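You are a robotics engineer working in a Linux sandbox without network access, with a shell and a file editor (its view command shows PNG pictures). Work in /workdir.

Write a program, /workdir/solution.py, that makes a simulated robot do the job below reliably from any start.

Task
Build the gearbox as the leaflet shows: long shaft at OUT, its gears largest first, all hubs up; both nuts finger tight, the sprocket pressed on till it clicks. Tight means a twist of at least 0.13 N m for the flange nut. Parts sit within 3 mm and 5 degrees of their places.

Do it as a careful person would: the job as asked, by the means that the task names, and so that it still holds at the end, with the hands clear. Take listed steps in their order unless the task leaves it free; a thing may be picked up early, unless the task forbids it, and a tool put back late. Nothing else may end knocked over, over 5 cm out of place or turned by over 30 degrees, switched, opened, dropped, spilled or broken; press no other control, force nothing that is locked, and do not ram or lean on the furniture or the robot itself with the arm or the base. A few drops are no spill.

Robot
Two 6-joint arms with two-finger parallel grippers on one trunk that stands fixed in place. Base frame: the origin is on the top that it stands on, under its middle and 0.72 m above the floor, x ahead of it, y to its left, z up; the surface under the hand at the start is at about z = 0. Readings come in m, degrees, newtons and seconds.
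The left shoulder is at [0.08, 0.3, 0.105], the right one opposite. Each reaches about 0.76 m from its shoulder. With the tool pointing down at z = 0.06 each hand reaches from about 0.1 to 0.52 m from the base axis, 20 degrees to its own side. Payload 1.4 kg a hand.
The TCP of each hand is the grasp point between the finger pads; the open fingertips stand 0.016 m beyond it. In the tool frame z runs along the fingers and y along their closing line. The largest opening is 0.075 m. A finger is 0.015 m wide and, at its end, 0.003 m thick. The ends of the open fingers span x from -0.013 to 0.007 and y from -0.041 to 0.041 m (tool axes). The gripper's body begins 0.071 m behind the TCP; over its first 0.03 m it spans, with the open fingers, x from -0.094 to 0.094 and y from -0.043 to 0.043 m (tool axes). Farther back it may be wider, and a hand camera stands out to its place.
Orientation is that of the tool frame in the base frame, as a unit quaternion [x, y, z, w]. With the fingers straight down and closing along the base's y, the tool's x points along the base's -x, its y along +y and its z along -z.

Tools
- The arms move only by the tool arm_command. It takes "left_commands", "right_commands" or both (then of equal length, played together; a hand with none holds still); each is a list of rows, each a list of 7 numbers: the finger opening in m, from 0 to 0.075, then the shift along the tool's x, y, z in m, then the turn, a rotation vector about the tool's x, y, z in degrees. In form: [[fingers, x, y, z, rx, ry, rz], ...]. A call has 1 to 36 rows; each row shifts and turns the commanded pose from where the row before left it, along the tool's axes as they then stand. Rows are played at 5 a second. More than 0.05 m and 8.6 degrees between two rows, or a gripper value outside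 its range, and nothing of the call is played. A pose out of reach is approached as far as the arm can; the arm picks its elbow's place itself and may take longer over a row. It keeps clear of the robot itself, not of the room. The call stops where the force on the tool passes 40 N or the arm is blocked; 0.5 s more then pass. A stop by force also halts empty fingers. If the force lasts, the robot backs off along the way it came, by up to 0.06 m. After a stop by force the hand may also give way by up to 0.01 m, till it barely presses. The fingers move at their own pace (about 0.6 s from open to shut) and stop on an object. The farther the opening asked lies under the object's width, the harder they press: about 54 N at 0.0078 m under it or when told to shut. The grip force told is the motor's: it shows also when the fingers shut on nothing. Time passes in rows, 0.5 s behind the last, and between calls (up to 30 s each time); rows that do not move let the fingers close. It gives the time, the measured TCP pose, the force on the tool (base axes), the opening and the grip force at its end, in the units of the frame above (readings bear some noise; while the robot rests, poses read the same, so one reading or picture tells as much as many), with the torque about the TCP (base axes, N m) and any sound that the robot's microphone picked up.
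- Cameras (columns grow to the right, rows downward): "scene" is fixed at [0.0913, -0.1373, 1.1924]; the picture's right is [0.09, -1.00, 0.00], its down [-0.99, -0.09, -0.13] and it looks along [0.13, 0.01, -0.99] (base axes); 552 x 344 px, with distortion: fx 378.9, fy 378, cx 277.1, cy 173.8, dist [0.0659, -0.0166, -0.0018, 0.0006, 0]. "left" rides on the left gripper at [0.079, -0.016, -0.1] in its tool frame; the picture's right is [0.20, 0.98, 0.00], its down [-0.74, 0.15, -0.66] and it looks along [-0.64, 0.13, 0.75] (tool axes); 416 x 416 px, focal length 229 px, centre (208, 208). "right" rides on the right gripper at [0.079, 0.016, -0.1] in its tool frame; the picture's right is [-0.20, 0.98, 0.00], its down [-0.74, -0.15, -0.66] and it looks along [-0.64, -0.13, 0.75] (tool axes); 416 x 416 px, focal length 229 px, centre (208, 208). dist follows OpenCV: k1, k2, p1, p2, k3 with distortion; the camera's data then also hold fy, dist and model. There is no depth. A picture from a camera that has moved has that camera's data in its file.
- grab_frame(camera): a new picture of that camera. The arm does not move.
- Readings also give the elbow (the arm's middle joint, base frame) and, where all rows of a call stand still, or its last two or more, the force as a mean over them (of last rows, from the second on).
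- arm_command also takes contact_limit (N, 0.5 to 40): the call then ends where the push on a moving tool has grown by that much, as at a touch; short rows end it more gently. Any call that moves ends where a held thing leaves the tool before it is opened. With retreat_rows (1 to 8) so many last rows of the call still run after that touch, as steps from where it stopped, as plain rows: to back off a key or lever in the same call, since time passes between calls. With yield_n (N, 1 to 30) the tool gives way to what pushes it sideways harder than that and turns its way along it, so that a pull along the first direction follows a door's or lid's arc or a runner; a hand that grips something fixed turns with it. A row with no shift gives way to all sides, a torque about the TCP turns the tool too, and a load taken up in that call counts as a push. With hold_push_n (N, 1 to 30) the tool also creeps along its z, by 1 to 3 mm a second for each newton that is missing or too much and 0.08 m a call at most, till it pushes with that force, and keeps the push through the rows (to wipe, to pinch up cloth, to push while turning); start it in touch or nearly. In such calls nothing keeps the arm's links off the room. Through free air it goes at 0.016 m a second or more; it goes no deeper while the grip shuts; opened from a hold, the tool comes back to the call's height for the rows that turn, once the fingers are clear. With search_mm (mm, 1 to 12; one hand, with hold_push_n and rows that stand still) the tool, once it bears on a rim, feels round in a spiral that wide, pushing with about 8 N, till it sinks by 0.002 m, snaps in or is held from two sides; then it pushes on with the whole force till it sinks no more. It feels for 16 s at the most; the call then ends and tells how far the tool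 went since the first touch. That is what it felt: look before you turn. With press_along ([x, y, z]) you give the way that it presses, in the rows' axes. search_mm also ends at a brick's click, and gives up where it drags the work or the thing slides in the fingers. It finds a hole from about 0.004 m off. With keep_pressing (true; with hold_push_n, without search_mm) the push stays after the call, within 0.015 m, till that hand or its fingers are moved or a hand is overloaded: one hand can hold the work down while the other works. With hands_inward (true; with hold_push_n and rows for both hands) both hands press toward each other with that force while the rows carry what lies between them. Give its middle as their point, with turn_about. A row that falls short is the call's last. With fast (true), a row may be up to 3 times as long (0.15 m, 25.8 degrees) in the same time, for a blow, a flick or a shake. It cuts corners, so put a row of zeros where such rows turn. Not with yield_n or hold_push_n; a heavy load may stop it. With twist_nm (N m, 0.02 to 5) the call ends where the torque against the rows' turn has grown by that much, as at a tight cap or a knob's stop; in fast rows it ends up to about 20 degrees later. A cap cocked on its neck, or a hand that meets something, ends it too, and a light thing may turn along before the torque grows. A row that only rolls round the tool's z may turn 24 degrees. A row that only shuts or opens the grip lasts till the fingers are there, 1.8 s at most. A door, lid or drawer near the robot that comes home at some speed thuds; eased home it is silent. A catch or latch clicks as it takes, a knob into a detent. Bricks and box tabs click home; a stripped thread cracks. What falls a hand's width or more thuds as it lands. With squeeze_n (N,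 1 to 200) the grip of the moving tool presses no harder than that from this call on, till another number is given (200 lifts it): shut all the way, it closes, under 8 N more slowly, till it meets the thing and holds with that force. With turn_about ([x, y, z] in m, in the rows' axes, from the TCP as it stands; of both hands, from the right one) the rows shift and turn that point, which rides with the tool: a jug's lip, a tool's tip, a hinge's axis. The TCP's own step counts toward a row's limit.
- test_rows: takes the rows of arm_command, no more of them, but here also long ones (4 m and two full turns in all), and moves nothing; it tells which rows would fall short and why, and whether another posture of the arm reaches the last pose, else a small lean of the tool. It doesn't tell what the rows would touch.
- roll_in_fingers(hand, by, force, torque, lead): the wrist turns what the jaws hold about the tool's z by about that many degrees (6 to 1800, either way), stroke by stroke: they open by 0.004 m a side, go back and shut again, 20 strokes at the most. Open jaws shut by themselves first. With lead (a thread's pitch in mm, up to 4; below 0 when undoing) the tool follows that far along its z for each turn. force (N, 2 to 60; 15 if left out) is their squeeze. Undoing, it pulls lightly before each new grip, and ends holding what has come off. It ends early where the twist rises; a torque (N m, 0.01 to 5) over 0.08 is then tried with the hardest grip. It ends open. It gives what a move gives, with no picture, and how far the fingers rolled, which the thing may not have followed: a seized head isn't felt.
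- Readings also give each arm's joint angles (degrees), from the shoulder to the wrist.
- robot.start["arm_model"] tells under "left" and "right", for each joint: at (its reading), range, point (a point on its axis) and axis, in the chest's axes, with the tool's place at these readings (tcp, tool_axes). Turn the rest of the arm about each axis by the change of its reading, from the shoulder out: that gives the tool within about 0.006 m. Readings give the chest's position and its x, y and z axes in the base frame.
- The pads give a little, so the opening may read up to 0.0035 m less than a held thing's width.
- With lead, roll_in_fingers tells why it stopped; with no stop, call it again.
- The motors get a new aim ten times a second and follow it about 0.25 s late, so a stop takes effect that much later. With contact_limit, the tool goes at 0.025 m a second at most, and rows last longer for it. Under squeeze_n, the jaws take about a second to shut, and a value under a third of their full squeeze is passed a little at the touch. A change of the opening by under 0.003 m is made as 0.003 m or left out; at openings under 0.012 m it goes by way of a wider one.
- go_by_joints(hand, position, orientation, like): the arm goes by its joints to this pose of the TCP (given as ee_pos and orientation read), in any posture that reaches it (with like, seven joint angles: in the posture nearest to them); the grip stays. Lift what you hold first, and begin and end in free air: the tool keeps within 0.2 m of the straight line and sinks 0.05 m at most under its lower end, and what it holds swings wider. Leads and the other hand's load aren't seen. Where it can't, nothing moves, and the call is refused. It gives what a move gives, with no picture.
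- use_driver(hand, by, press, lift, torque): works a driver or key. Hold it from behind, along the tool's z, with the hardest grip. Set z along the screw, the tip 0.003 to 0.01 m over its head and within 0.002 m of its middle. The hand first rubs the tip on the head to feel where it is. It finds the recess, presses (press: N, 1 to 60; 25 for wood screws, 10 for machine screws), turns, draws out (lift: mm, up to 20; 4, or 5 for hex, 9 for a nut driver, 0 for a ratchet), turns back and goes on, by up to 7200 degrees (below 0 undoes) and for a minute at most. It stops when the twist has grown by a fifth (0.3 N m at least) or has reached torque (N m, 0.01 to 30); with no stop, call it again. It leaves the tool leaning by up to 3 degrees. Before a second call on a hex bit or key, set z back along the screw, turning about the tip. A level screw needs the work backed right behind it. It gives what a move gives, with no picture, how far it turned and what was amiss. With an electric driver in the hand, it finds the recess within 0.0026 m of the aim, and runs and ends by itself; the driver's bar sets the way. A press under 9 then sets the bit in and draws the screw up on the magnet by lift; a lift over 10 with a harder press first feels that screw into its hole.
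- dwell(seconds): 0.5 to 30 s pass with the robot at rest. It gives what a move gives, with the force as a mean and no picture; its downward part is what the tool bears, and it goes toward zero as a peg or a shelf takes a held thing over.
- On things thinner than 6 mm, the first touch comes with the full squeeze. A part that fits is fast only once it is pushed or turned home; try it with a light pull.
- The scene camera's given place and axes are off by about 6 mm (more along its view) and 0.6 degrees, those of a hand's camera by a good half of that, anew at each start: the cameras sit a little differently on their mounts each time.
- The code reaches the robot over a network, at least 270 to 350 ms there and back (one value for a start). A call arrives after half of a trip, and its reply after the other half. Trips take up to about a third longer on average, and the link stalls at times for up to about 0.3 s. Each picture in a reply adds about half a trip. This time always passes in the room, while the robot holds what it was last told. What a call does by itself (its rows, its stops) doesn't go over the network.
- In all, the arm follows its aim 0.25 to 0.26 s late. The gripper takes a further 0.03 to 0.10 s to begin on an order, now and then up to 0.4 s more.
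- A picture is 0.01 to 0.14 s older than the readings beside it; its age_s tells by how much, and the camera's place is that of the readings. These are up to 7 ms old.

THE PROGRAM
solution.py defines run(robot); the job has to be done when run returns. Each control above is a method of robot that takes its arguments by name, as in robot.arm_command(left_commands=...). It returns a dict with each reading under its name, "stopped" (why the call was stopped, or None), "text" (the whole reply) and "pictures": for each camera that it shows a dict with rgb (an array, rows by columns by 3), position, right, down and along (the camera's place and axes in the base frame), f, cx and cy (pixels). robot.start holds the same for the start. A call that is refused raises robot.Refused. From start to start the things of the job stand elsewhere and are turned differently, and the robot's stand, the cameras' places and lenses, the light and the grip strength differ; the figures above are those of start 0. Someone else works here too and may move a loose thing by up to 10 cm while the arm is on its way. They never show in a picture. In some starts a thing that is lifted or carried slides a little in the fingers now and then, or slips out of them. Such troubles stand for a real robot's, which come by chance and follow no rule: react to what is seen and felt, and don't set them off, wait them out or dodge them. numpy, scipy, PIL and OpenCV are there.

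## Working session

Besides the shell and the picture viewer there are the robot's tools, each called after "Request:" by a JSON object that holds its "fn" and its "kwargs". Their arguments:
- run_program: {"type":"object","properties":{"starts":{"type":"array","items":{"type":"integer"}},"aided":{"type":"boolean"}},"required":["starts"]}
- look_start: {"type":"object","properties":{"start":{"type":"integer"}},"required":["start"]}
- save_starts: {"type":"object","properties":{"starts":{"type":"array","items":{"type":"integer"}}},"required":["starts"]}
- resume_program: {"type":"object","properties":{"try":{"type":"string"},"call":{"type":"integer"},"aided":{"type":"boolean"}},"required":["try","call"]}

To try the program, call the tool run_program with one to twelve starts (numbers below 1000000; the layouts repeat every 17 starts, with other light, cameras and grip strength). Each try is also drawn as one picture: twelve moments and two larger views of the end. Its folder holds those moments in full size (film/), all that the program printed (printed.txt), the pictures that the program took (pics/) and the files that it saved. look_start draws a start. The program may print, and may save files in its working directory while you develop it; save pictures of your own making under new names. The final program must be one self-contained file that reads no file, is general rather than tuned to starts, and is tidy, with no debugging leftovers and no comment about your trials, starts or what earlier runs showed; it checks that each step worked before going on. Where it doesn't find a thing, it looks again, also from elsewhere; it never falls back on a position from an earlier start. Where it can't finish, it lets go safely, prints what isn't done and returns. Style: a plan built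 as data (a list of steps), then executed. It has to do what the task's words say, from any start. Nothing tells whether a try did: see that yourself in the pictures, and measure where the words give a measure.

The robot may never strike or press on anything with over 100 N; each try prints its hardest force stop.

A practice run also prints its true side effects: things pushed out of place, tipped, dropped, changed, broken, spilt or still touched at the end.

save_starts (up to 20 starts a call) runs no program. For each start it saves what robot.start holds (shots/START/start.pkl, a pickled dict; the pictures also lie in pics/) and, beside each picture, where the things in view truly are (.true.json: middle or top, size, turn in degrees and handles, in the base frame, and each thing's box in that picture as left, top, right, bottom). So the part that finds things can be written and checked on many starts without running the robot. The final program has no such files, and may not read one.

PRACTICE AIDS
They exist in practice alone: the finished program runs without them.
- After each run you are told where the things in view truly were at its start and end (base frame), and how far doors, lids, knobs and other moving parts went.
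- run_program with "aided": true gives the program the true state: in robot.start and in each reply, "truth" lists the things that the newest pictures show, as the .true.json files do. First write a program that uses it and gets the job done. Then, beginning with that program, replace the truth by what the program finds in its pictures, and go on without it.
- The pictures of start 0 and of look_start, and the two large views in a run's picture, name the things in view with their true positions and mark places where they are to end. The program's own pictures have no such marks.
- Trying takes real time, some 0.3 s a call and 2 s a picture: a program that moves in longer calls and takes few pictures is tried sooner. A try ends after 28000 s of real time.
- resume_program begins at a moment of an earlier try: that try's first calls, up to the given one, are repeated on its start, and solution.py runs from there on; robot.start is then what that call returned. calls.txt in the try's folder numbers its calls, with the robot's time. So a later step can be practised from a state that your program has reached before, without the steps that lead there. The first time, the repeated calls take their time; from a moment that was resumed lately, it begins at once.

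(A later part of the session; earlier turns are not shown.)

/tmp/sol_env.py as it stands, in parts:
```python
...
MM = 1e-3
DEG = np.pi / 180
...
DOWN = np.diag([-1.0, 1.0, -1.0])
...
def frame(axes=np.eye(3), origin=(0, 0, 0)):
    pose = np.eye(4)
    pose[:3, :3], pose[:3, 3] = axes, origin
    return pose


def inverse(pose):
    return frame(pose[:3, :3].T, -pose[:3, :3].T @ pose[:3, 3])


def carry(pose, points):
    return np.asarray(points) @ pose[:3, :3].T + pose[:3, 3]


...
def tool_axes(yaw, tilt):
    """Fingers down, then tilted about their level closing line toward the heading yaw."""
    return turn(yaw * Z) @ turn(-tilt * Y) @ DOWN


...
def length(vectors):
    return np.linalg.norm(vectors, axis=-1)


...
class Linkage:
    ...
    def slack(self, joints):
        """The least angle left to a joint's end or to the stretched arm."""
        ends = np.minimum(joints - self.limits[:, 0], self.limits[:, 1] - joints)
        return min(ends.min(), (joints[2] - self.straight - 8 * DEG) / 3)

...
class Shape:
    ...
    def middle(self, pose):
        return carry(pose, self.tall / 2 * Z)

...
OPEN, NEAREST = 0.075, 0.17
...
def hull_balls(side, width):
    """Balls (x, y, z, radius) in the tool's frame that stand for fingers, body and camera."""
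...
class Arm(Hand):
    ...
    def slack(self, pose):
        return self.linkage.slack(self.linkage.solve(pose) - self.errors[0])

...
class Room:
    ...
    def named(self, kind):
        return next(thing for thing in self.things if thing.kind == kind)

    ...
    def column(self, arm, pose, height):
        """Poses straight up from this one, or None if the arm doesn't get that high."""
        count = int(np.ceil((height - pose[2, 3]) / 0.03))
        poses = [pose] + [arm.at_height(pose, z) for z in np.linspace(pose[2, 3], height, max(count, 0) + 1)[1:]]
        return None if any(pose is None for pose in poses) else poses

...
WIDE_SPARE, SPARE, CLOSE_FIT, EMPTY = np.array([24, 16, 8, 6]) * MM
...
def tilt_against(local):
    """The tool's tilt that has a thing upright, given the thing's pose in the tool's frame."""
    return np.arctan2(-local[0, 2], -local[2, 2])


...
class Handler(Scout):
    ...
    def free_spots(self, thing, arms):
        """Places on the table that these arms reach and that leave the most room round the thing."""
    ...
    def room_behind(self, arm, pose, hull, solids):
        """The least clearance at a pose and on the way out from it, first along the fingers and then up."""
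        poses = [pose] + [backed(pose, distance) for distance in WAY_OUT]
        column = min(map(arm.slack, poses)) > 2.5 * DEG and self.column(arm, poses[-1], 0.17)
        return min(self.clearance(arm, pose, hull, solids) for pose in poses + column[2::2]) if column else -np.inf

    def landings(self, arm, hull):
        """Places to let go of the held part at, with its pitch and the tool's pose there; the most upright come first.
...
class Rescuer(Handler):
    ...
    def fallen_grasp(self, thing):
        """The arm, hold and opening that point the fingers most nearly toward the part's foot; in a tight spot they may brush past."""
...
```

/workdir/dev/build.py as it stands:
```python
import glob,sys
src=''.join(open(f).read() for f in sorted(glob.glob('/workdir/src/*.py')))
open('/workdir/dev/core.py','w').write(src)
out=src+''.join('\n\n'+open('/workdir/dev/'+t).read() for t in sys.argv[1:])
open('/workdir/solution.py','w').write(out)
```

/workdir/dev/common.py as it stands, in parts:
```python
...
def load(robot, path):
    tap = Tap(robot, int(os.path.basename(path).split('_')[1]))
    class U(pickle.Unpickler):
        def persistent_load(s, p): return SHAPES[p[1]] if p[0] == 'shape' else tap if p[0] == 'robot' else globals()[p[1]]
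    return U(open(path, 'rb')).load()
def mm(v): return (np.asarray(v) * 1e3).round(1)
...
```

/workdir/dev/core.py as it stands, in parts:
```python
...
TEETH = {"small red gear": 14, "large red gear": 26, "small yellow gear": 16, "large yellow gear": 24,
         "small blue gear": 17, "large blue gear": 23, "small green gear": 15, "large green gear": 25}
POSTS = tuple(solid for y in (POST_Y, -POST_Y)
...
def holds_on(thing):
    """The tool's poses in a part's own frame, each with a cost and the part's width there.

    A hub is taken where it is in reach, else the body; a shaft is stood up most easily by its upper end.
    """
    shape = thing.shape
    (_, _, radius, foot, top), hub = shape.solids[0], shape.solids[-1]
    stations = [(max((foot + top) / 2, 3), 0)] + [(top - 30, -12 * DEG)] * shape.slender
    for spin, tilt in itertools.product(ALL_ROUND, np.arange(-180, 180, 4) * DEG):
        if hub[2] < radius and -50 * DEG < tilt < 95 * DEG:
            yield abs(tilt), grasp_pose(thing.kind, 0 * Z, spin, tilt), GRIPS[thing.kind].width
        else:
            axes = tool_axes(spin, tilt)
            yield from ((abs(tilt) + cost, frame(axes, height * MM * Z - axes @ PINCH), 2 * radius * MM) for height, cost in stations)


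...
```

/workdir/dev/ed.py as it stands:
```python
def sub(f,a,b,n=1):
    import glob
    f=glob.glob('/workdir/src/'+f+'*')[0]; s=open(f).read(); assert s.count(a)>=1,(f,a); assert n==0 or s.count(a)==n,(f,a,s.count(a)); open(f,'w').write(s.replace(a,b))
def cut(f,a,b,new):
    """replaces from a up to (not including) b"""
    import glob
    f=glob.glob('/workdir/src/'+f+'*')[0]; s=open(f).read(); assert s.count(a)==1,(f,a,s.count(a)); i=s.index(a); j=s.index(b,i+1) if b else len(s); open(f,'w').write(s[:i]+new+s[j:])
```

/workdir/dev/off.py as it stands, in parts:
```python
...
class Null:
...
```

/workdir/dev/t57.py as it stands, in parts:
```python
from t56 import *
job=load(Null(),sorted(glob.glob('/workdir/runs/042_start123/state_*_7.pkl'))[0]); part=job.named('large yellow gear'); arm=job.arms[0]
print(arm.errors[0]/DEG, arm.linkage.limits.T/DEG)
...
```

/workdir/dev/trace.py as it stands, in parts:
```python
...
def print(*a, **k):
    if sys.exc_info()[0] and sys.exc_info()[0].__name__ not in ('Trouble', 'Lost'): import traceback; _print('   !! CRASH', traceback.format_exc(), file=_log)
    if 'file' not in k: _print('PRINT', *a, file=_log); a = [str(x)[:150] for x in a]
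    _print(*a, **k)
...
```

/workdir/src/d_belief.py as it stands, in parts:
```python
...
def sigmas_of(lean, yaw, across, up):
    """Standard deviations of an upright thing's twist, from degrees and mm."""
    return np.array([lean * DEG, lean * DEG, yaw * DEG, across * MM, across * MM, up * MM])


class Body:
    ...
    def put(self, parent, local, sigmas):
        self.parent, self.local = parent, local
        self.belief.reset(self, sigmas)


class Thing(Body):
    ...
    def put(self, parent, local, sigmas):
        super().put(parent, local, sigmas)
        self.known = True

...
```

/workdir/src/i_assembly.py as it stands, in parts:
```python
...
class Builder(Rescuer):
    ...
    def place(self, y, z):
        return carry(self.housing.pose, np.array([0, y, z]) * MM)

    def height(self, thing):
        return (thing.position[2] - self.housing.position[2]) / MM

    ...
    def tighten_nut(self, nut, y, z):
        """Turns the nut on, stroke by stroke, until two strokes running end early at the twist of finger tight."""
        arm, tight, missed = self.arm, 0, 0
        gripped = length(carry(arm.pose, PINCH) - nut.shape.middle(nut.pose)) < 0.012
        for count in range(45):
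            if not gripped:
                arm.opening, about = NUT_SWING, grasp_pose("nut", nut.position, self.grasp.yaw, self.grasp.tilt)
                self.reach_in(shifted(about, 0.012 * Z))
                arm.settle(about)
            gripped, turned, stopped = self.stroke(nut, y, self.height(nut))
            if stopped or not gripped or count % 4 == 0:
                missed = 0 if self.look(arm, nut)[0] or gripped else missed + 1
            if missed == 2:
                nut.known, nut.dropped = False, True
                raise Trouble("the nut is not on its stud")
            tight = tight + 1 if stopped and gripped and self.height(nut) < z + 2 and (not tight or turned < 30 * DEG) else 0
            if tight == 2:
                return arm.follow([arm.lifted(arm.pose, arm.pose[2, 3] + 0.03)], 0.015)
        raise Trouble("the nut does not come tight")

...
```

```bash
cd /workdir; cat src/e_arm.py; cat src/f_room.py; cat dev/trace.py | head -150
```

```text
# ---------------------------------------------------------------------- arms

OPEN, NEAREST = 0.075, 0.17
PINCH, FINGERTIP = np.array([[1, 0, 10], [2, 0, 15]]) * MM
GUARDED_HAND = np.array([[-61, 0, -70, 60], [84, -18, -118, 32], [-7, 0, -4, 40], [-28, 0, -173, 34], [-12, 20, -67, 46], [-12, -20, -67, 46]]) * MM
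TIP_BEYOND, TIP_HALF = 5 * MM, 6 * MM


def finger_balls():
    """Points on the faces of the shut finger at +y, in mm, with no radius."""
    balls = []
    for z in np.arange(15, -72, -5.0):
        back, inner, outer = (np.interp(-z, -FINGER_Z, table) for table in (FINGER_BACK, FINGER_INNER, FINGER_OUTER))
        back = min(back, -2)
        balls += [(x, y, z, 0) for x in np.linspace(FINGER_FRONT, back, 2 + int((FINGER_FRONT - back) / 9)) for y in (inner, outer)]
        balls += [(FINGER_FRONT, y, z, 0) for y in np.arange(inner + 7, outer - 3, 7)]
    return np.array(balls)


def hull_balls(side, width):
    """Balls (x, y, z, radius) in the tool's frame that stand for fingers, body and camera."""
    finger = FINGER_BALLS + [0, width / MM / 2, 0, 0]
    half, sign = max(43, width / MM / 2 + 30) - 12, 1 if side == "left" else -1
    palm = [(x, y, -83, 12) for x in np.linspace(-82, 4, 8) for y in np.linspace(-half, half, 7)]
    body = [(-44, 0, z, 32) for z in (-110, -135, -160)]
    camera = [(85, -17 * sign, -106, 24)] + [(x, -8 * sign, -125, 14) for x in (0, 20, 40, 60)]
    return np.vstack([finger, finger * [1, -1, 1, 1], palm, body, camera]) * MM


FINGER_BALLS = finger_balls()


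class Arm(Hand):
    """Moves one arm through poses that are given in the true frame."""

    MOST_ROWS, BLOCKED = 36, 14

    def __init__(self, robot, belief, side):
        super().__init__(belief, robot.start, side)
        self.robot, self.reply = robot, robot.start
        self.opening, self.held, self.heard = OPEN, None, set()
        self.aim = self.told
        self.foot = self.linkage.base * [1, 1, 0]

    def note(self, reply):
        self.reply, self.width = reply, reply[self.side + "_width"]
        self.heard.update(sound for sound in ("snap", "click") if sound in str(reply.get("heard")))
        self.read(shifted(self.reading(reply), self.bias))

    @property
    def force(self):
        return np.array(self.reply[self.side + "_contact_force"])

    def slack(self, pose):
        return self.linkage.slack(self.linkage.solve(pose) - self.errors[0])

    def still(self, count=1):
        return [[self.opening, 0, 0, 0, 0, 0, 0]] * count

    def rows(self, poses, step):
        """The rows that take the aim through these poses."""
        rows = []
        for pose in poses:
            goal = self.linkage.forward(self.joints_for(pose))[0]
            twist = twist_between(self.aim, goal)
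            for following in between(self.aim, goal, int(max(length(twist[3:]) / step, length(twist[:3]) / (8.4 * DEG))) + 1):
                change = inverse(self.aim) @ following
                rows.append([self.opening, *change[:3, 3].tolist(), *(turn_vector(change[:3, :3]) / DEG).tolist()])
                self.aim = following
        return rows

    def play(self, rows, **options):
        """Plays the rows; tells why they were cut short, if they were."""
        for first in range(0, len(rows), self.MOST_ROWS):
            self.note(self.robot.arm_command(**{self.side + "_commands": rows[first:first + self.MOST_ROWS]}, **options))
            stop = self.reply["stopped"] or next((key for key in self.reply if "out of reach" in key), None)
            if stop:
                self.aim = self.told
                return stop
        return None

    def follow(self, poses, step=0.045, rest=1):
        stop = self.play(self.rows(poses, step) + self.still(rest))
        if stop:
            raise Trouble(f"the {self.side} arm was stopped: {stop}")

    def withdraw(self, poses):
        """Follows these poses as far as they are in reach; tells whether the way was free."""
        stop = self.play(self.rows(poses, 0.015))
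        return not stop or "out of reach" in stop

    def miss(self, pose):
        """How far the tool is from a pose, with a degree counting as a millimetre."""
        twist = twist_between(self.pose, pose)
        return max(length(twist[3:]), length(twist[:3]) / DEG * MM)

    def learn_trail(self, gain):
        """Allows for the tool coming to rest off its aim."""
        self.aim = twisted(self.aim, gain * twist_between(self.aim, self.told))

    def settle(self, pose, within=1.0 * MM, tries=4):
        """Brings the tool to a pose unless something is in the way. The joints stick and slip, so corrections are damped."""
        for _ in range(tries):
            if self.miss(pose) < within:
                break
            gap = twist_between(self.pose, pose)
            self.follow([twisted(pose, -gap * MM / length(gap[3:]) * 2), pose] if length(gap[3:]) > 6 * MM else [pose], 0.015)
            if length(self.force) > self.BLOCKED:
                break
            self.learn_trail(0.6)

    def set_opening(self, opening, **options):
        self.opening = float(np.clip(opening, 0, OPEN))
        self.play(self.still(3), **options)

    def at_height(self, pose, height):
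        """The pose moved to that height, or None. It is tilted outward and drawn in as the arm needs, and sheers off from the arm's foot."""
        outward = level(heading(pose[:3, 3] - self.foot))
        sheer = max(min(height - pose[2, 3] - 0.02, 0.125 - (pose[:3, 3] - self.foot) @ outward), 0)
        for cost in range(12):
            for drawn in range(cost // 2 + 1):
                axes = turn(np.cross(outward, Z) * 5 * DEG * (cost - 2 * drawn)) @ pose[:3, :3]
                moved = frame(axes, pose[:3, 3] * [1, 1, 0] + height * Z + (sheer - 0.02 * drawn) * outward)
                if self.slack(moved) > 2.5 * DEG:
                    return moved
        return None

    def lifted(self, pose, height):
        moved = self.at_height(pose, height)
        if moved is None:
            raise Trouble(f"the {self.side} arm does not get high enough there")
        return moved

    def eased(self):
        """The present pose, with any joint that stands at its end taken back from it."""
        joints = np.clip(self.joints, self.linkage.limits[:, 0] + 4 * DEG, self.linkage.limits[:, 1] - 4 * DEG)
        return self.linkage.forward(joints + (self.errors * self.now).sum(0))[0] if self.slack(self.pose) < DEG else self.pose

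    def drawn_in(self, pose, distance):
        outward = pose[:3, 3] * [1, 1, 0] - self.foot
        return shifted(pose, -np.clip(length(outward) - NEAREST, 0, distance) * level(heading(outward)))

    def limbs(self, joints):
        """Points along the arm: the wrist's motor, the wrist, six on the forearm and eight on the upper arm."""
        _, spots, hinges = self.linkage.forward(joints)
        motor = spots[4] + 0.072 * hinges[4] - 0.025 * np.cross(hinges[4], hinges[3])
        return np.vstack([motor, spots[4], np.linspace(spots[3], spots[2], 6), np.linspace(spots[2], spots[1], 9)[1:]])

    def balls(self, pose, hull):
        """The hull at a pose, with the wrist and the forearm, in the base frame."""
        limbs = np.c_[self.limbs(self.linkage.solve(pose))[:8], [0.036] + [0.045] * 7]
        return np.vstack([np.c_[carry(pose, hull[:, :3]), hull[:, 3]], limbs])

    def guarded(self, pose):
        """Balls round the hand and the limbs, placed as the robot reads them; it keeps them clear of itself."""
        joints = self.linkage.solve(pose) - self.errors[0]
        hand = carry(self.linkage.forward(joints)[0], GUARDED_HAND[:, :3] * [1, np.sign(self.foot[1]), 1])
        return np.c_[np.vstack([hand, self.limbs(joints)]), np.r_[GUARDED_HAND[:, 3], [0.038] * 2, [0.061] * 6, [0.032] * 8]]

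    def poised(self, swing, reach, roll=0.0, tilt=0.0):
        """A pose above all that stands on the bench, or None."""
        return self.at_height(frame(tool_axes(swing + roll, tilt), self.foot + reach * level(swing)), 0.19)


# ---------------------------------------------------------------------- room

KINDS = ["housing", "rack", "leaflet", "long shaft", "short shaft", "bridge", "sprocket",
         "bearing", "bearing", "nut", "nut", *TEETH]
MAST = [[0, 0, 0.055, 0, 0.03], [0, 0, 0.048, 0, 0.11]] + [[0.025 - 0.36 * z, 0, 0.036, z - 0.03, z + 0.03] for z in np.arange(0.12, 0.6, 0.05)]
PLINTHS = [[0.06, y, 0.058, 0, 0.17] for y in (-0.3, 0.3)] + [[0.06, y, 0.044, 0, 0.02] for y in (-0.37, -0.23, 0.23, 0.37)]
STAND = np.array(PLINTHS + MAST)
GUARDED_MAST = np.array([[0, 0, 0.027, 0.042]] + [[0.035 - 0.39 * z, 0, z, 0.012] for z in np.arange(0.05, 0.6, 0.025)])
GUARDED_PLINTH = np.array([[0, 0, 0.101, 0.047]] + [[0, y, 0.045, 0.026] for y in np.linspace(-0.072, 0.072, 7)])
LEAFLET_ZONE = 0.13
ON_TABLE = sigmas_of(0.3, 0, 4, 0.3)


def specks(points):
    """Points as balls with no radius."""
    return np.c_[points, np.zeros(len(points))]


def gaps(balls, solids):
    """The least distance between balls and upright cylinders."""
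    low, high = balls[:, :2].min(0) - 0.08, balls[:, :2].max(0) + 0.08
    near = ((solids[:, :2] + solids[:, 2:3] > low) & (solids[:, :2] - solids[:, 2:3] < high)).all(1)
    solids = np.float32(solids[near & (solids[:, 4] > (balls[:, 2] - balls[:, 3]).min() - 0.04)])
    if not len(solids):
        return 0.04
    x, y, z, radius = np.float32(balls[balls[:, 2] - balls[:, 3] < solids[:, 4].max() + 0.04]).T[..., None]
    across = np.hypot(x - solids[:, 0], y - solids[:, 1]) - solids[:, 2]
    up = np.maximum(solids[:, 3] - z, z - solids[:, 4])
    distance = np.hypot(np.maximum(across, 0), np.maximum(up, 0)) + np.minimum(np.maximum(across, up), 0)
    return float((distance - radius).min(initial=0.04))


def apart(balls, others):
    """The least distance between two sets of balls."""
    return (length(balls[:, None, :3] - others[:, :3]) - balls[:, 3:] - others[:, 3]).min()


def heights(points, solids, margin):
    """The top of the highest of these cylinders, widened by a margin, at each point."""
    tops = np.zeros(points.shape[:-1], np.float32)
    for x, y, radius, _, top in solids:
        tops[(length(points[..., :2] - [x, y]) < radius + margin) & (tops < top)] = top
    return tops


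class Room:
    """The robot's picture of its workplace: what is where, and how to get about in it."""

    MATCH_NOISE = np.diag(sigmas_of(0.1, 0.1, 0.1, 0.1) ** 2)

    def __init__(self, robot):
        self.robot, self.belief = robot, Belief()
        self.arms = [Arm(robot, self.belief, side) for side in SIDES]
        self.things = [Thing(self.belief, kind) for kind in KINDS]
        self.housing, self.rack, self.leaflet, *self.parts = self.things
        self.rests, self.idle = {}, {arm: GUARDED_PLINTH + [*arm.foot, 0] for arm in self.arms}
        self.view, self.seen = None, {}

    @property
    def arm(self):
        """The arm that stands nearer to the housing."""
        return min(self.arms, key=lambda arm: length(arm.foot - self.housing.position))

    @property
    def ahead(self):
        return heading(self.housing.pose[:3, 0])

    def other(self, arm):
        return self.arms[arm is self.arms[0]]

    def known(self, *but):
        return [thing for thing in self.things if thing.known and thing not in but]

    def named(self, kind):
        return next(thing for thing in self.things if thing.kind == kind)

    def solids(self, *but):
        return np.vstack([STAND] + [thing.solids() for thing in self.known(*but)])

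    # ----- looking

    def weigh(self, slope, outline, least=0.45, window=None):
        """Matches an outline and, if enough of it is found, learns from it."""
        match = outline.match(slope @ self.belief.spread @ slope.T + self.MATCH_NOISE if window is None else np.diag(window ** 2))
        if match is None or match.count < 14:
            return None
        if match.score > least * match.count / (match.count + 10) and match.share > least:
            self.belief.update(slope, self.MATCH_NOISE, match.information, match.target)
            return True
        return False

    def picture(self, arm):
        view = View(self.robot.grab_frame(camera=arm.side)["pictures"][arm.side])
        arm.read_camera(view)
        view.pose = arm.camera.pose
        if arm.width > 0.02 and not arm.held:
            slope = arm.slope() - lever(arm.pose[:3, 3] - arm.camera.position) @ arm.camera.slope()
            self.weigh(slope, Outline(view, Shape(finger_edges(arm.width / MM)), arm.pose, [], masked=False), 0.6)
            view.pose = arm.camera.pose
        view.hide_gripper(arm.pose, arm.width)
        return view

    def sight(self, arm, view, thing, window=None):
        """Whether the thing is where it is believed to be; None if the view can't tell."""
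        view.pose = arm.camera.pose
        view, shape = (view.coarser(thing.shape, thing.pose), thing.shape.lying) if thing.leaning else (view, thing.shape)
        outline = Outline(view, shape, thing.pose, self.solids(thing))
        seen, sight = self.weigh(thing.slope_against(arm.camera), outline, window=window), view.eye - thing.position
        return seen if seen or thing.parent or sight[2] > 0.4 * length(sight) else None

    def look(self, arm, *things):
        """Takes a picture and tells for each of these things whether it shows it."""
        self.view = self.picture(arm)
        others = [thing for thing in self.known(self.leaflet) if length(thing.position - arm.camera.position) < 0.38]
        self.seen = {thing: self.sight(arm, self.view, thing) for thing in dict.fromkeys([self.housing, *things, *others])}
        self.view.pose = arm.camera.pose
        return [self.seen[thing] for thing in things]

    # ----- getting about

    def leaflet_gaps(self, points):
        """Until the leaflet is found, all behind the housing counts as taken."""
        if not self.leaflet.known:
            return LEAFLET_ZONE - carry(inverse(self.housing.pose), points)[..., 0]
        x, y, z = np.moveaxis(carry(inverse(self.leaflet.pose), points), -1, 0)
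        before = z * np.sin(LEAFLET_LEAN) - x * np.cos(LEAFLET_LEAN)
        return np.max([before, abs(y) - LEAFLET_HALF * MM, z - LEAFLET_TALL * MM, x - 0.2], 0)

    def wall_gaps(self, points):
        return BENCH_BACK * MM - carry(inverse(self.housing.pose), points)[..., 0]

    def leeway(self, arm, pose):
        """About how far the robot is from stopping the arm for meeting itself, the stand or the other arm at rest."""
        own = arm.guarded(pose)
        return min(apart(own[:-8], np.vstack([GUARDED_MAST, self.idle[self.other(arm)]])),
                   apart(own[:len(GUARDED_HAND)], np.vstack([own[-8:], GUARDED_PLINTH + [*arm.foot, 0]])))

    def clearance(self, arm, pose, hull, solids):
        """How near the arm comes to anything at that pose; the fingers may touch the bench."""
        balls = arm.balls(pose, hull)
        middles, radii = balls[:, :3], balls[:, 3]
        return min(gaps(balls[:-3], solids), (middles[:, 2] - radii)[radii > 0.0115].min(), self.leeway(arm, pose) - 0.002,
                   (self.leaflet_gaps(middles) - radii).min() - 0.005, (self.wall_gaps(middles) - radii).min() - 0.025)

    def hull(self, arm):
        """The arm's hull with what it holds."""
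        balls = hull_balls(arm.side, max(arm.opening, arm.width))
        if arm.held:
            balls = np.vstack([balls, specks(carry(arm.held.local, arm.held.shape.rims))])
        return balls

    def column(self, arm, pose, height):
        """Poses straight up from this one, or None if the arm doesn't get that high."""
        count = int(np.ceil((height - pose[2, 3]) / 0.03))
        poses = [pose] + [arm.at_height(pose, z) for z in np.linspace(pose[2, 3], height, max(count, 0) + 1)[1:]]
        return None if any(pose is None for pose in poses) else poses

    def sweep(self, arm, first, second):
        """Poses between two others, with the joints moving evenly."""
        start, end = arm.linkage.solve(first), arm.linkage.solve(second)
        count = int(max(abs(end - start).max() / (7 * DEG), length(second[:3, 3] - first[:3, 3]) / 0.025)) + 1
        return [arm.linkage.forward(joints)[0] for joints in np.linspace(start, end, count + 1)[1:-1]]

    def route(self, arm, goal):
        """Up, across and down, as low as leaves room; drawn in toward the arm's foot if that is needed."""
        hull, solids = self.hull(arm), self.solids(arm.held)
        best, best_gap = None, -np.inf
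        for drawn in (0, 0.05, 0.1, 0.2):
            for height in (0.07, 0.1, 0.13, 0.16, 0.19, 0.22, 0.25, 0.28):
                up, down = self.column(arm, arm.eased(), height), self.column(arm, goal, height)
                if up is None or down is None:
                    break
                inner = [arm.drawn_in(pose, drawn) for pose in (up[-1], down[-1])]
                stops = [up[-1], *(pose for pose in inner if drawn and arm.slack(pose) > 2 * DEG), down[-1]]
                across = [pose for first, second in zip(stops, stops[1:]) for pose in self.sweep(arm, first, second) + [second]][:-1]
                gap = min((min(self.clearance(arm, pose, hull, solids), carry(pose, hull[:, :3])[:, 2].min() - 0.015)
                           for pose in across), default=1)
                if gap > best_gap:
                    best, best_gap = up[1:] + across + down[::-1], gap
                if gap > 0.022:
                    return best
            if best_gap > 0.012:
                break
        if best_gap < 0.004:
            raise Trouble(f"no free way for the {arm.side} arm")
        return best

    def travel(self, arm, goal):
        stop = arm.play(arm.rows(self.route(arm, goal), 0.045) + arm.still())
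        if stop and "out of reach" not in stop:
            raise Trouble(f"the {arm.side} arm was stopped: {stop}")
        if stop:
            arm.follow([arm.eased()] + self.route(arm, goal))
        arm.learn_trail(0.9)
        arm.settle(goal, 5 * MM, 2)

    def choose_rest(self, arm):
        """A pose out to the arm's own side; an arm that stands near the wall is drawn in and stays short of it."""
        side = np.sign(arm.foot[1])
        swing, reach = (side * 85 * DEG, 0.28) if self.wall_gaps(arm.foot) > 0.5 else (self.ahead - side * 50 * DEG, NEAREST)
        self.rests[arm] = arm.poised(swing, reach, tilt=20 * DEG)
        self.idle[arm] = np.vstack([self.idle[arm], np.maximum(arm.guarded(self.rests[arm]), [-np.inf] * 3 + [0.07])])

    def park(self, arm):
        if arm.miss(self.rests[arm]) > 0.03:
            self.travel(arm, self.rests[arm])
# ---------------- dev trace
_log = open('log.txt', 'a', buffering=1)
def log(*a): print(*a, file=_log)
def rel(room, th): return tw(twist_between(np.eye(4), inverse(room.housing.pose) @ th.pose))
def tr(room, th):
    c = [t for t in room.robot.truth or [] if kind_of(t['name']) == th.kind]
    t = min(c, key=lambda t: length(np.array(t['centre']) - th.position), default=None)
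    return t and f"true {mm(t['centre'][:2])} z{mm(t['foot_top_z'])} tilt {t['tilt']} yaw {t['yaw']}" or ''
def traced(cls, name, show):
    fn = getattr(cls, name)
    def wrap_(s, *a, **k):
        try: r = fn(s, *a, **k)
        except Trouble as e:
            if not getattr(e, 'logged', 0): log('   !!', s.robot.n, name, e); e.logged = 1
            raise
        log(f'  {s.robot.n} {name}', show(s, r, *a)); return r
    setattr(cls, name, wrap_)
def sounds(arm): return {k[:40]: str(v)[:90] for k, v in arm.reply.items() if k not in ('t', 'stopped', 'text', 'pictures', 'truth', 'stops so far', 'arm_model') and k.split('_')[0] not in SIDES and 'chest' not in k and 'joints allow' not in k} or ''
traced(Room, 'look', lambda s, r, arm, *th: f"{arm.side[0]}{len(SHOTS)} {r} " + (f"{th[0].kind} {rel(s, th[0])} at {mm(th[0].position)} {tr(s, th[0])}" if th else ''))
traced(Handler, 'close_on', lambda s, r, arm, th: f"{arm.side} {th.kind} w {mm(arm.width)} tilt {np.arccos(min(1, -arm.pose[2, 2])) / DEG:.0f} yaw {yaw_of(arm.pose) / DEG:.0f} at {mm(th.position)}")
traced(Handler, "put_down", lambda s, r, arm, place, pitch=0, *a: f"{mm(place[:3, 3])} yaw {heading(place[:3, 0]) / DEG:.0f} pitch {pitch / DEG:.0f} tilt {np.arccos(min(1, -arm.pose[2, 2])) / DEG:.0f}")
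traced(Rescuer, "pick_fallen", lambda s, r, th: f"{r.side} {th.kind} w {mm(r.width)} lean {lean_of(th.pose) / DEG:.0f} alpha {tilt_against(th.local) / DEG:.0f} at {mm(th.shape.middle(th.pose))} {tr(s, th)}")
def _best(r): return max(r, key=lambda e: e[0], default=(0, np.eye(4)))
traced(Scout, "inspect", lambda s, r, th, p: f"{th.kind} at {mm(p)} -> {th.known} fallen {th.fallen} lean {lean_of(_best(r)[1]) / DEG:.0f} score {_best(r)[0]:.2f} {mm(th.shape.middle(_best(r)[1]))} {tr(s, th)}")
traced(Builder, 'push', lambda s, r, poses, *a: f"aim {mm((poses[-1] @ s.arm.held.local)[2, 3])} got {rel(s, s.arm.held)} F {s.arm.force}")
traced(Builder, 'press', lambda s, r, p, *a: f"{mm(p - s.housing.position)}")
traced(Builder, 'lies_home', lambda s, r, *a: r)
traced(Builder, 'stroke', lambda s, r, nut, y, h: f"{r[0]} turned {r[1] / DEG:.0f} stop {r[2]} h {h:.1f} T {s.arm.reply[s.arm.side + '_torque']}")
traced(Scout, 'adopt', lambda s, r, arm, th, pose: f"{th.kind} {s.seen.get(th)} {mm(pose[:2, 3])}")
traced(Handler, 'slide_attitude', lambda s, r, arm, th, end: r and f"{mm(th.position)} -> {mm(end)} {(np.array(r) / [DEG, DEG, DEG, MM]).round()}")
_push = Linkage.pushing
_play = Arm.play
def play2(s, rows, **o):
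    r = _play(s, rows, **o)
    if rows and (sounds(s) or r and 'twist' not in r or s.held and s.held.kind == 'sprocket' and s.force[2] > 5): log('   ~~', s.robot.n, sounds(s), str(r)[:70], mm(s.pose[:3, 3]), s.force, s.held and tw(twist_between(np.eye(4), s.held.pose))[:2])
    return r
Arm.play = play2
_carry, _run, _init = Job.carry_out, run, Job.__init__
def carry2(s, step):
    save(s, str(len(s.fitted))); log('==', step, s.arm.reply['t'], 'call', s.robot.n); _carry(s, step)
Job.carry_out = carry2
_print = print
def print(*a, **k):
    if sys.exc_info()[0] and sys.exc_info()[0].__name__ not in ('Trouble', 'Lost'): import traceback; _print('   !! CRASH', traceback.format_exc(), file=_log)
    if 'file' not in k: _print('PRINT', *a, file=_log); a = [str(x)[:150] for x in a]
    _print(*a, **k)
def run(robot):
    try: _run(Tap(robot))
    finally: pickle.dump(SHOTS, open('shots.pkl', 'wb'))
```

```bash
cd /workdir/dev; cat > e61.py <<'EOF'
from ed import *
sub('h_res','''    A hub is taken where it is in reach, else the body; a shaft is stood up most easily by its upper end.
''','''    A hub is taken where it is in reach, else the body; a shaft is stood up most easily by its upper end.
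    To turn a part over, the wrist has room to tilt outward but hardly inward.
''')
sub('h_res','''            axes = tool_axes(spin, tilt)
            yield from ((abs(tilt) + cost, frame''','''            axes, turning = tool_axes(spin, tilt), abs(tilt) + 35 * DEG * (tilt < -115 * DEG)
            yield from ((turning + cost, frame''')
sub('i_ass','''            tight = tight + 1 if stopped and gripped and self.height(nut) < z + 2 and (not tight or turned < 30 * DEG) else 0
''','''            stops = stops + 1 if stopped and gripped else 0
            tight = tight + 1 if stops and self.height(nut) < z + 1.7 + 0.3 * stops and (not tight or turned < 30 * DEG) else 0
''')
sub('i_ass','arm, tight, missed = self.arm, 0, 0','arm, stops, tight, missed = self.arm, 0, 0, 0')
EOF
python e61.py; cat st.py; cd ..; python dev/build.py common.py trace.py; cat > dev/t58.py <<'EOF'
from st import *
import time
job=load(Null(),sorted(glob.glob('/workdir/runs/042_start123/state_*_7.pkl'))[0])
rng=np.random.default_rng(1)
for kind in ('large yellow gear','small blue gear','large green gear','sprocket','nut'):
    part=job.named(kind); keep=part.local.copy()
    spots=job.free_spots(part,[job.arm]); rng.shuffle(spots)
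    print(kind,np.round(np.array(part.shape.rests)/DEG))
    for spot in spots[:5]:
        part.put(None,frame(DOWN,spot+part.shape.tall*Z),sigmas_of(1,1,1,1)); t=time.time()
        g=job.fallen_grasp(part)
        if not g: print('  none'); continue
        arm,hold,opening=g; seen=inverse(hold); alpha=tilt_against(seen)
        axes=tool_axes(0,alpha).T
        part.put(arm,frame(axes,part.shape.middle(seen)*[1,0,1]-axes[:,2]*part.shape.tall/2),sigmas_of(3,3,1.5,1.5)); arm.held=part; arm.width=2*part.shape.solids[0][2]*MM
        hull,solids=hull_balls(arm.side,min(arm.width+WIDE_SPARE,OPEN)),job.solids(part)
        body=np.c_[carry(part.local,part.shape.rims),np.full(len(part.shape.rims),0.011)]
        res=next(((pitch/DEG,place[2,3]/MM) for place,pitch,pose in job.landings(arm,hull) if arm.slack(pose)>4*DEG and job.column(arm,pose,.17) and job.room_behind(arm,pose,np.vstack([hull,body]),solids)>4*MM),None)
        print('  ',mm(spot[:2]),'r %.2f'%length(spot-arm.foot),arm.side,'alpha %.0f'%(alpha/DEG),'release',res and np.round(res),'%.0fs'%(time.time()-t))
        arm.held=None
    part.put(None,keep,sigmas_of(1,1,1,1))
EOF
cd dev; python t58.py
```

```text
"""loads a state of a run offline and puts poses of a picture in"""
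from sh import *
import u
M=env('common.py'); globals().update({k:v for k,v in vars(M).items() if not k.startswith('__')})
def state(run,shot=None):
    S=shots(run); n=S[shot-1]['n'] if shot else 1e9
    fs=[f for f in glob.glob(f'/workdir/runs/{run}/state_*') if int(os.path.basename(f).split('_')[1])<=n]
    job=load(Null(),max(fs,key=lambda f:int(os.path.basename(f).split('_')[1])))
    if shot:
        s=S[shot-1]
        for t,p in zip(job.things,s['poses']):
            t.known=p is not None
            if t.known: t.parent,t.local=None,p
    return job
large yellow gear [  0.  90. 180.]
   [180.  40.] r 0.36 right alpha 136 release [64. 43.] 2s
   [200. 400.] r 0.17 left alpha 140 release [68. 43.] 7s
   [260.  40.] r 0.33 left alpha 136 release [64. 43.] 1s
   [220. 240.] r 0.17 left alpha 140 release [68. 43.] 4s
   [240. 300.] r 0.18 left alpha 140 release [68. 43.] 4s
small blue gear [  0.  90. 180.]
   [260.   0.] r 0.36 right alpha 136 release [68. 41.] 1s
   [160. 440.] r 0.17 left alpha 136 release [68. 41.] 2s
   [260. -40.] r 0.39 left alpha 136 release [68. 41.] 1s
   [220. -20.] r 0.32 right alpha 136 release [68. 41.] 1s
   [240.  40.] r 0.38 right alpha 136 release [68. 41.] 1s
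large green gear [  0.  90. 180.]
   [220. 240.] r 0.17 left alpha 136 release [68. 32.] 4s
   [220. 360.] r 0.17 left alpha 140 release [68. 42.] 4s
   [280. 400.] r 0.24 left alpha 136 release [68. 32.] 1s
   [160. 440.] r 0.17 left alpha 136 release [68. 32.] 3s
   [240. 300.] r 0.18 left alpha 140 release [68. 42.] 4s
sprocket [  0. 180.]
   [240. -40.] r 0.38 left alpha 136 release [68. 39.] 1s
   [280. -20.] r 0.39 left alpha 136 release [68. 39.] 1s
   [220. 240.] r 0.17 left alpha 140 release [72. 39.] 5s
   [220. 360.] r 0.17 left alpha 140 release [72. 39.] 5s
   [140. -80.] r 0.39 left alpha 136 release [68. 39.] 1s
nut [  0. 107. 180.]
   [200. 200.] r 0.17 left alpha 136 release [109.   0.] 3s
   [200. 400.] r 0.17 left alpha 140 release [109.   0.] 4s
   [300. 300.] r 0.24 left alpha 136 release [109.   0.] 1s
   [200.  80.] r 0.41 right alpha 136 release [109.   0.] 1s
   [240.  80.] r 0.42 right alpha 136 release [109.   0.] 1s
```

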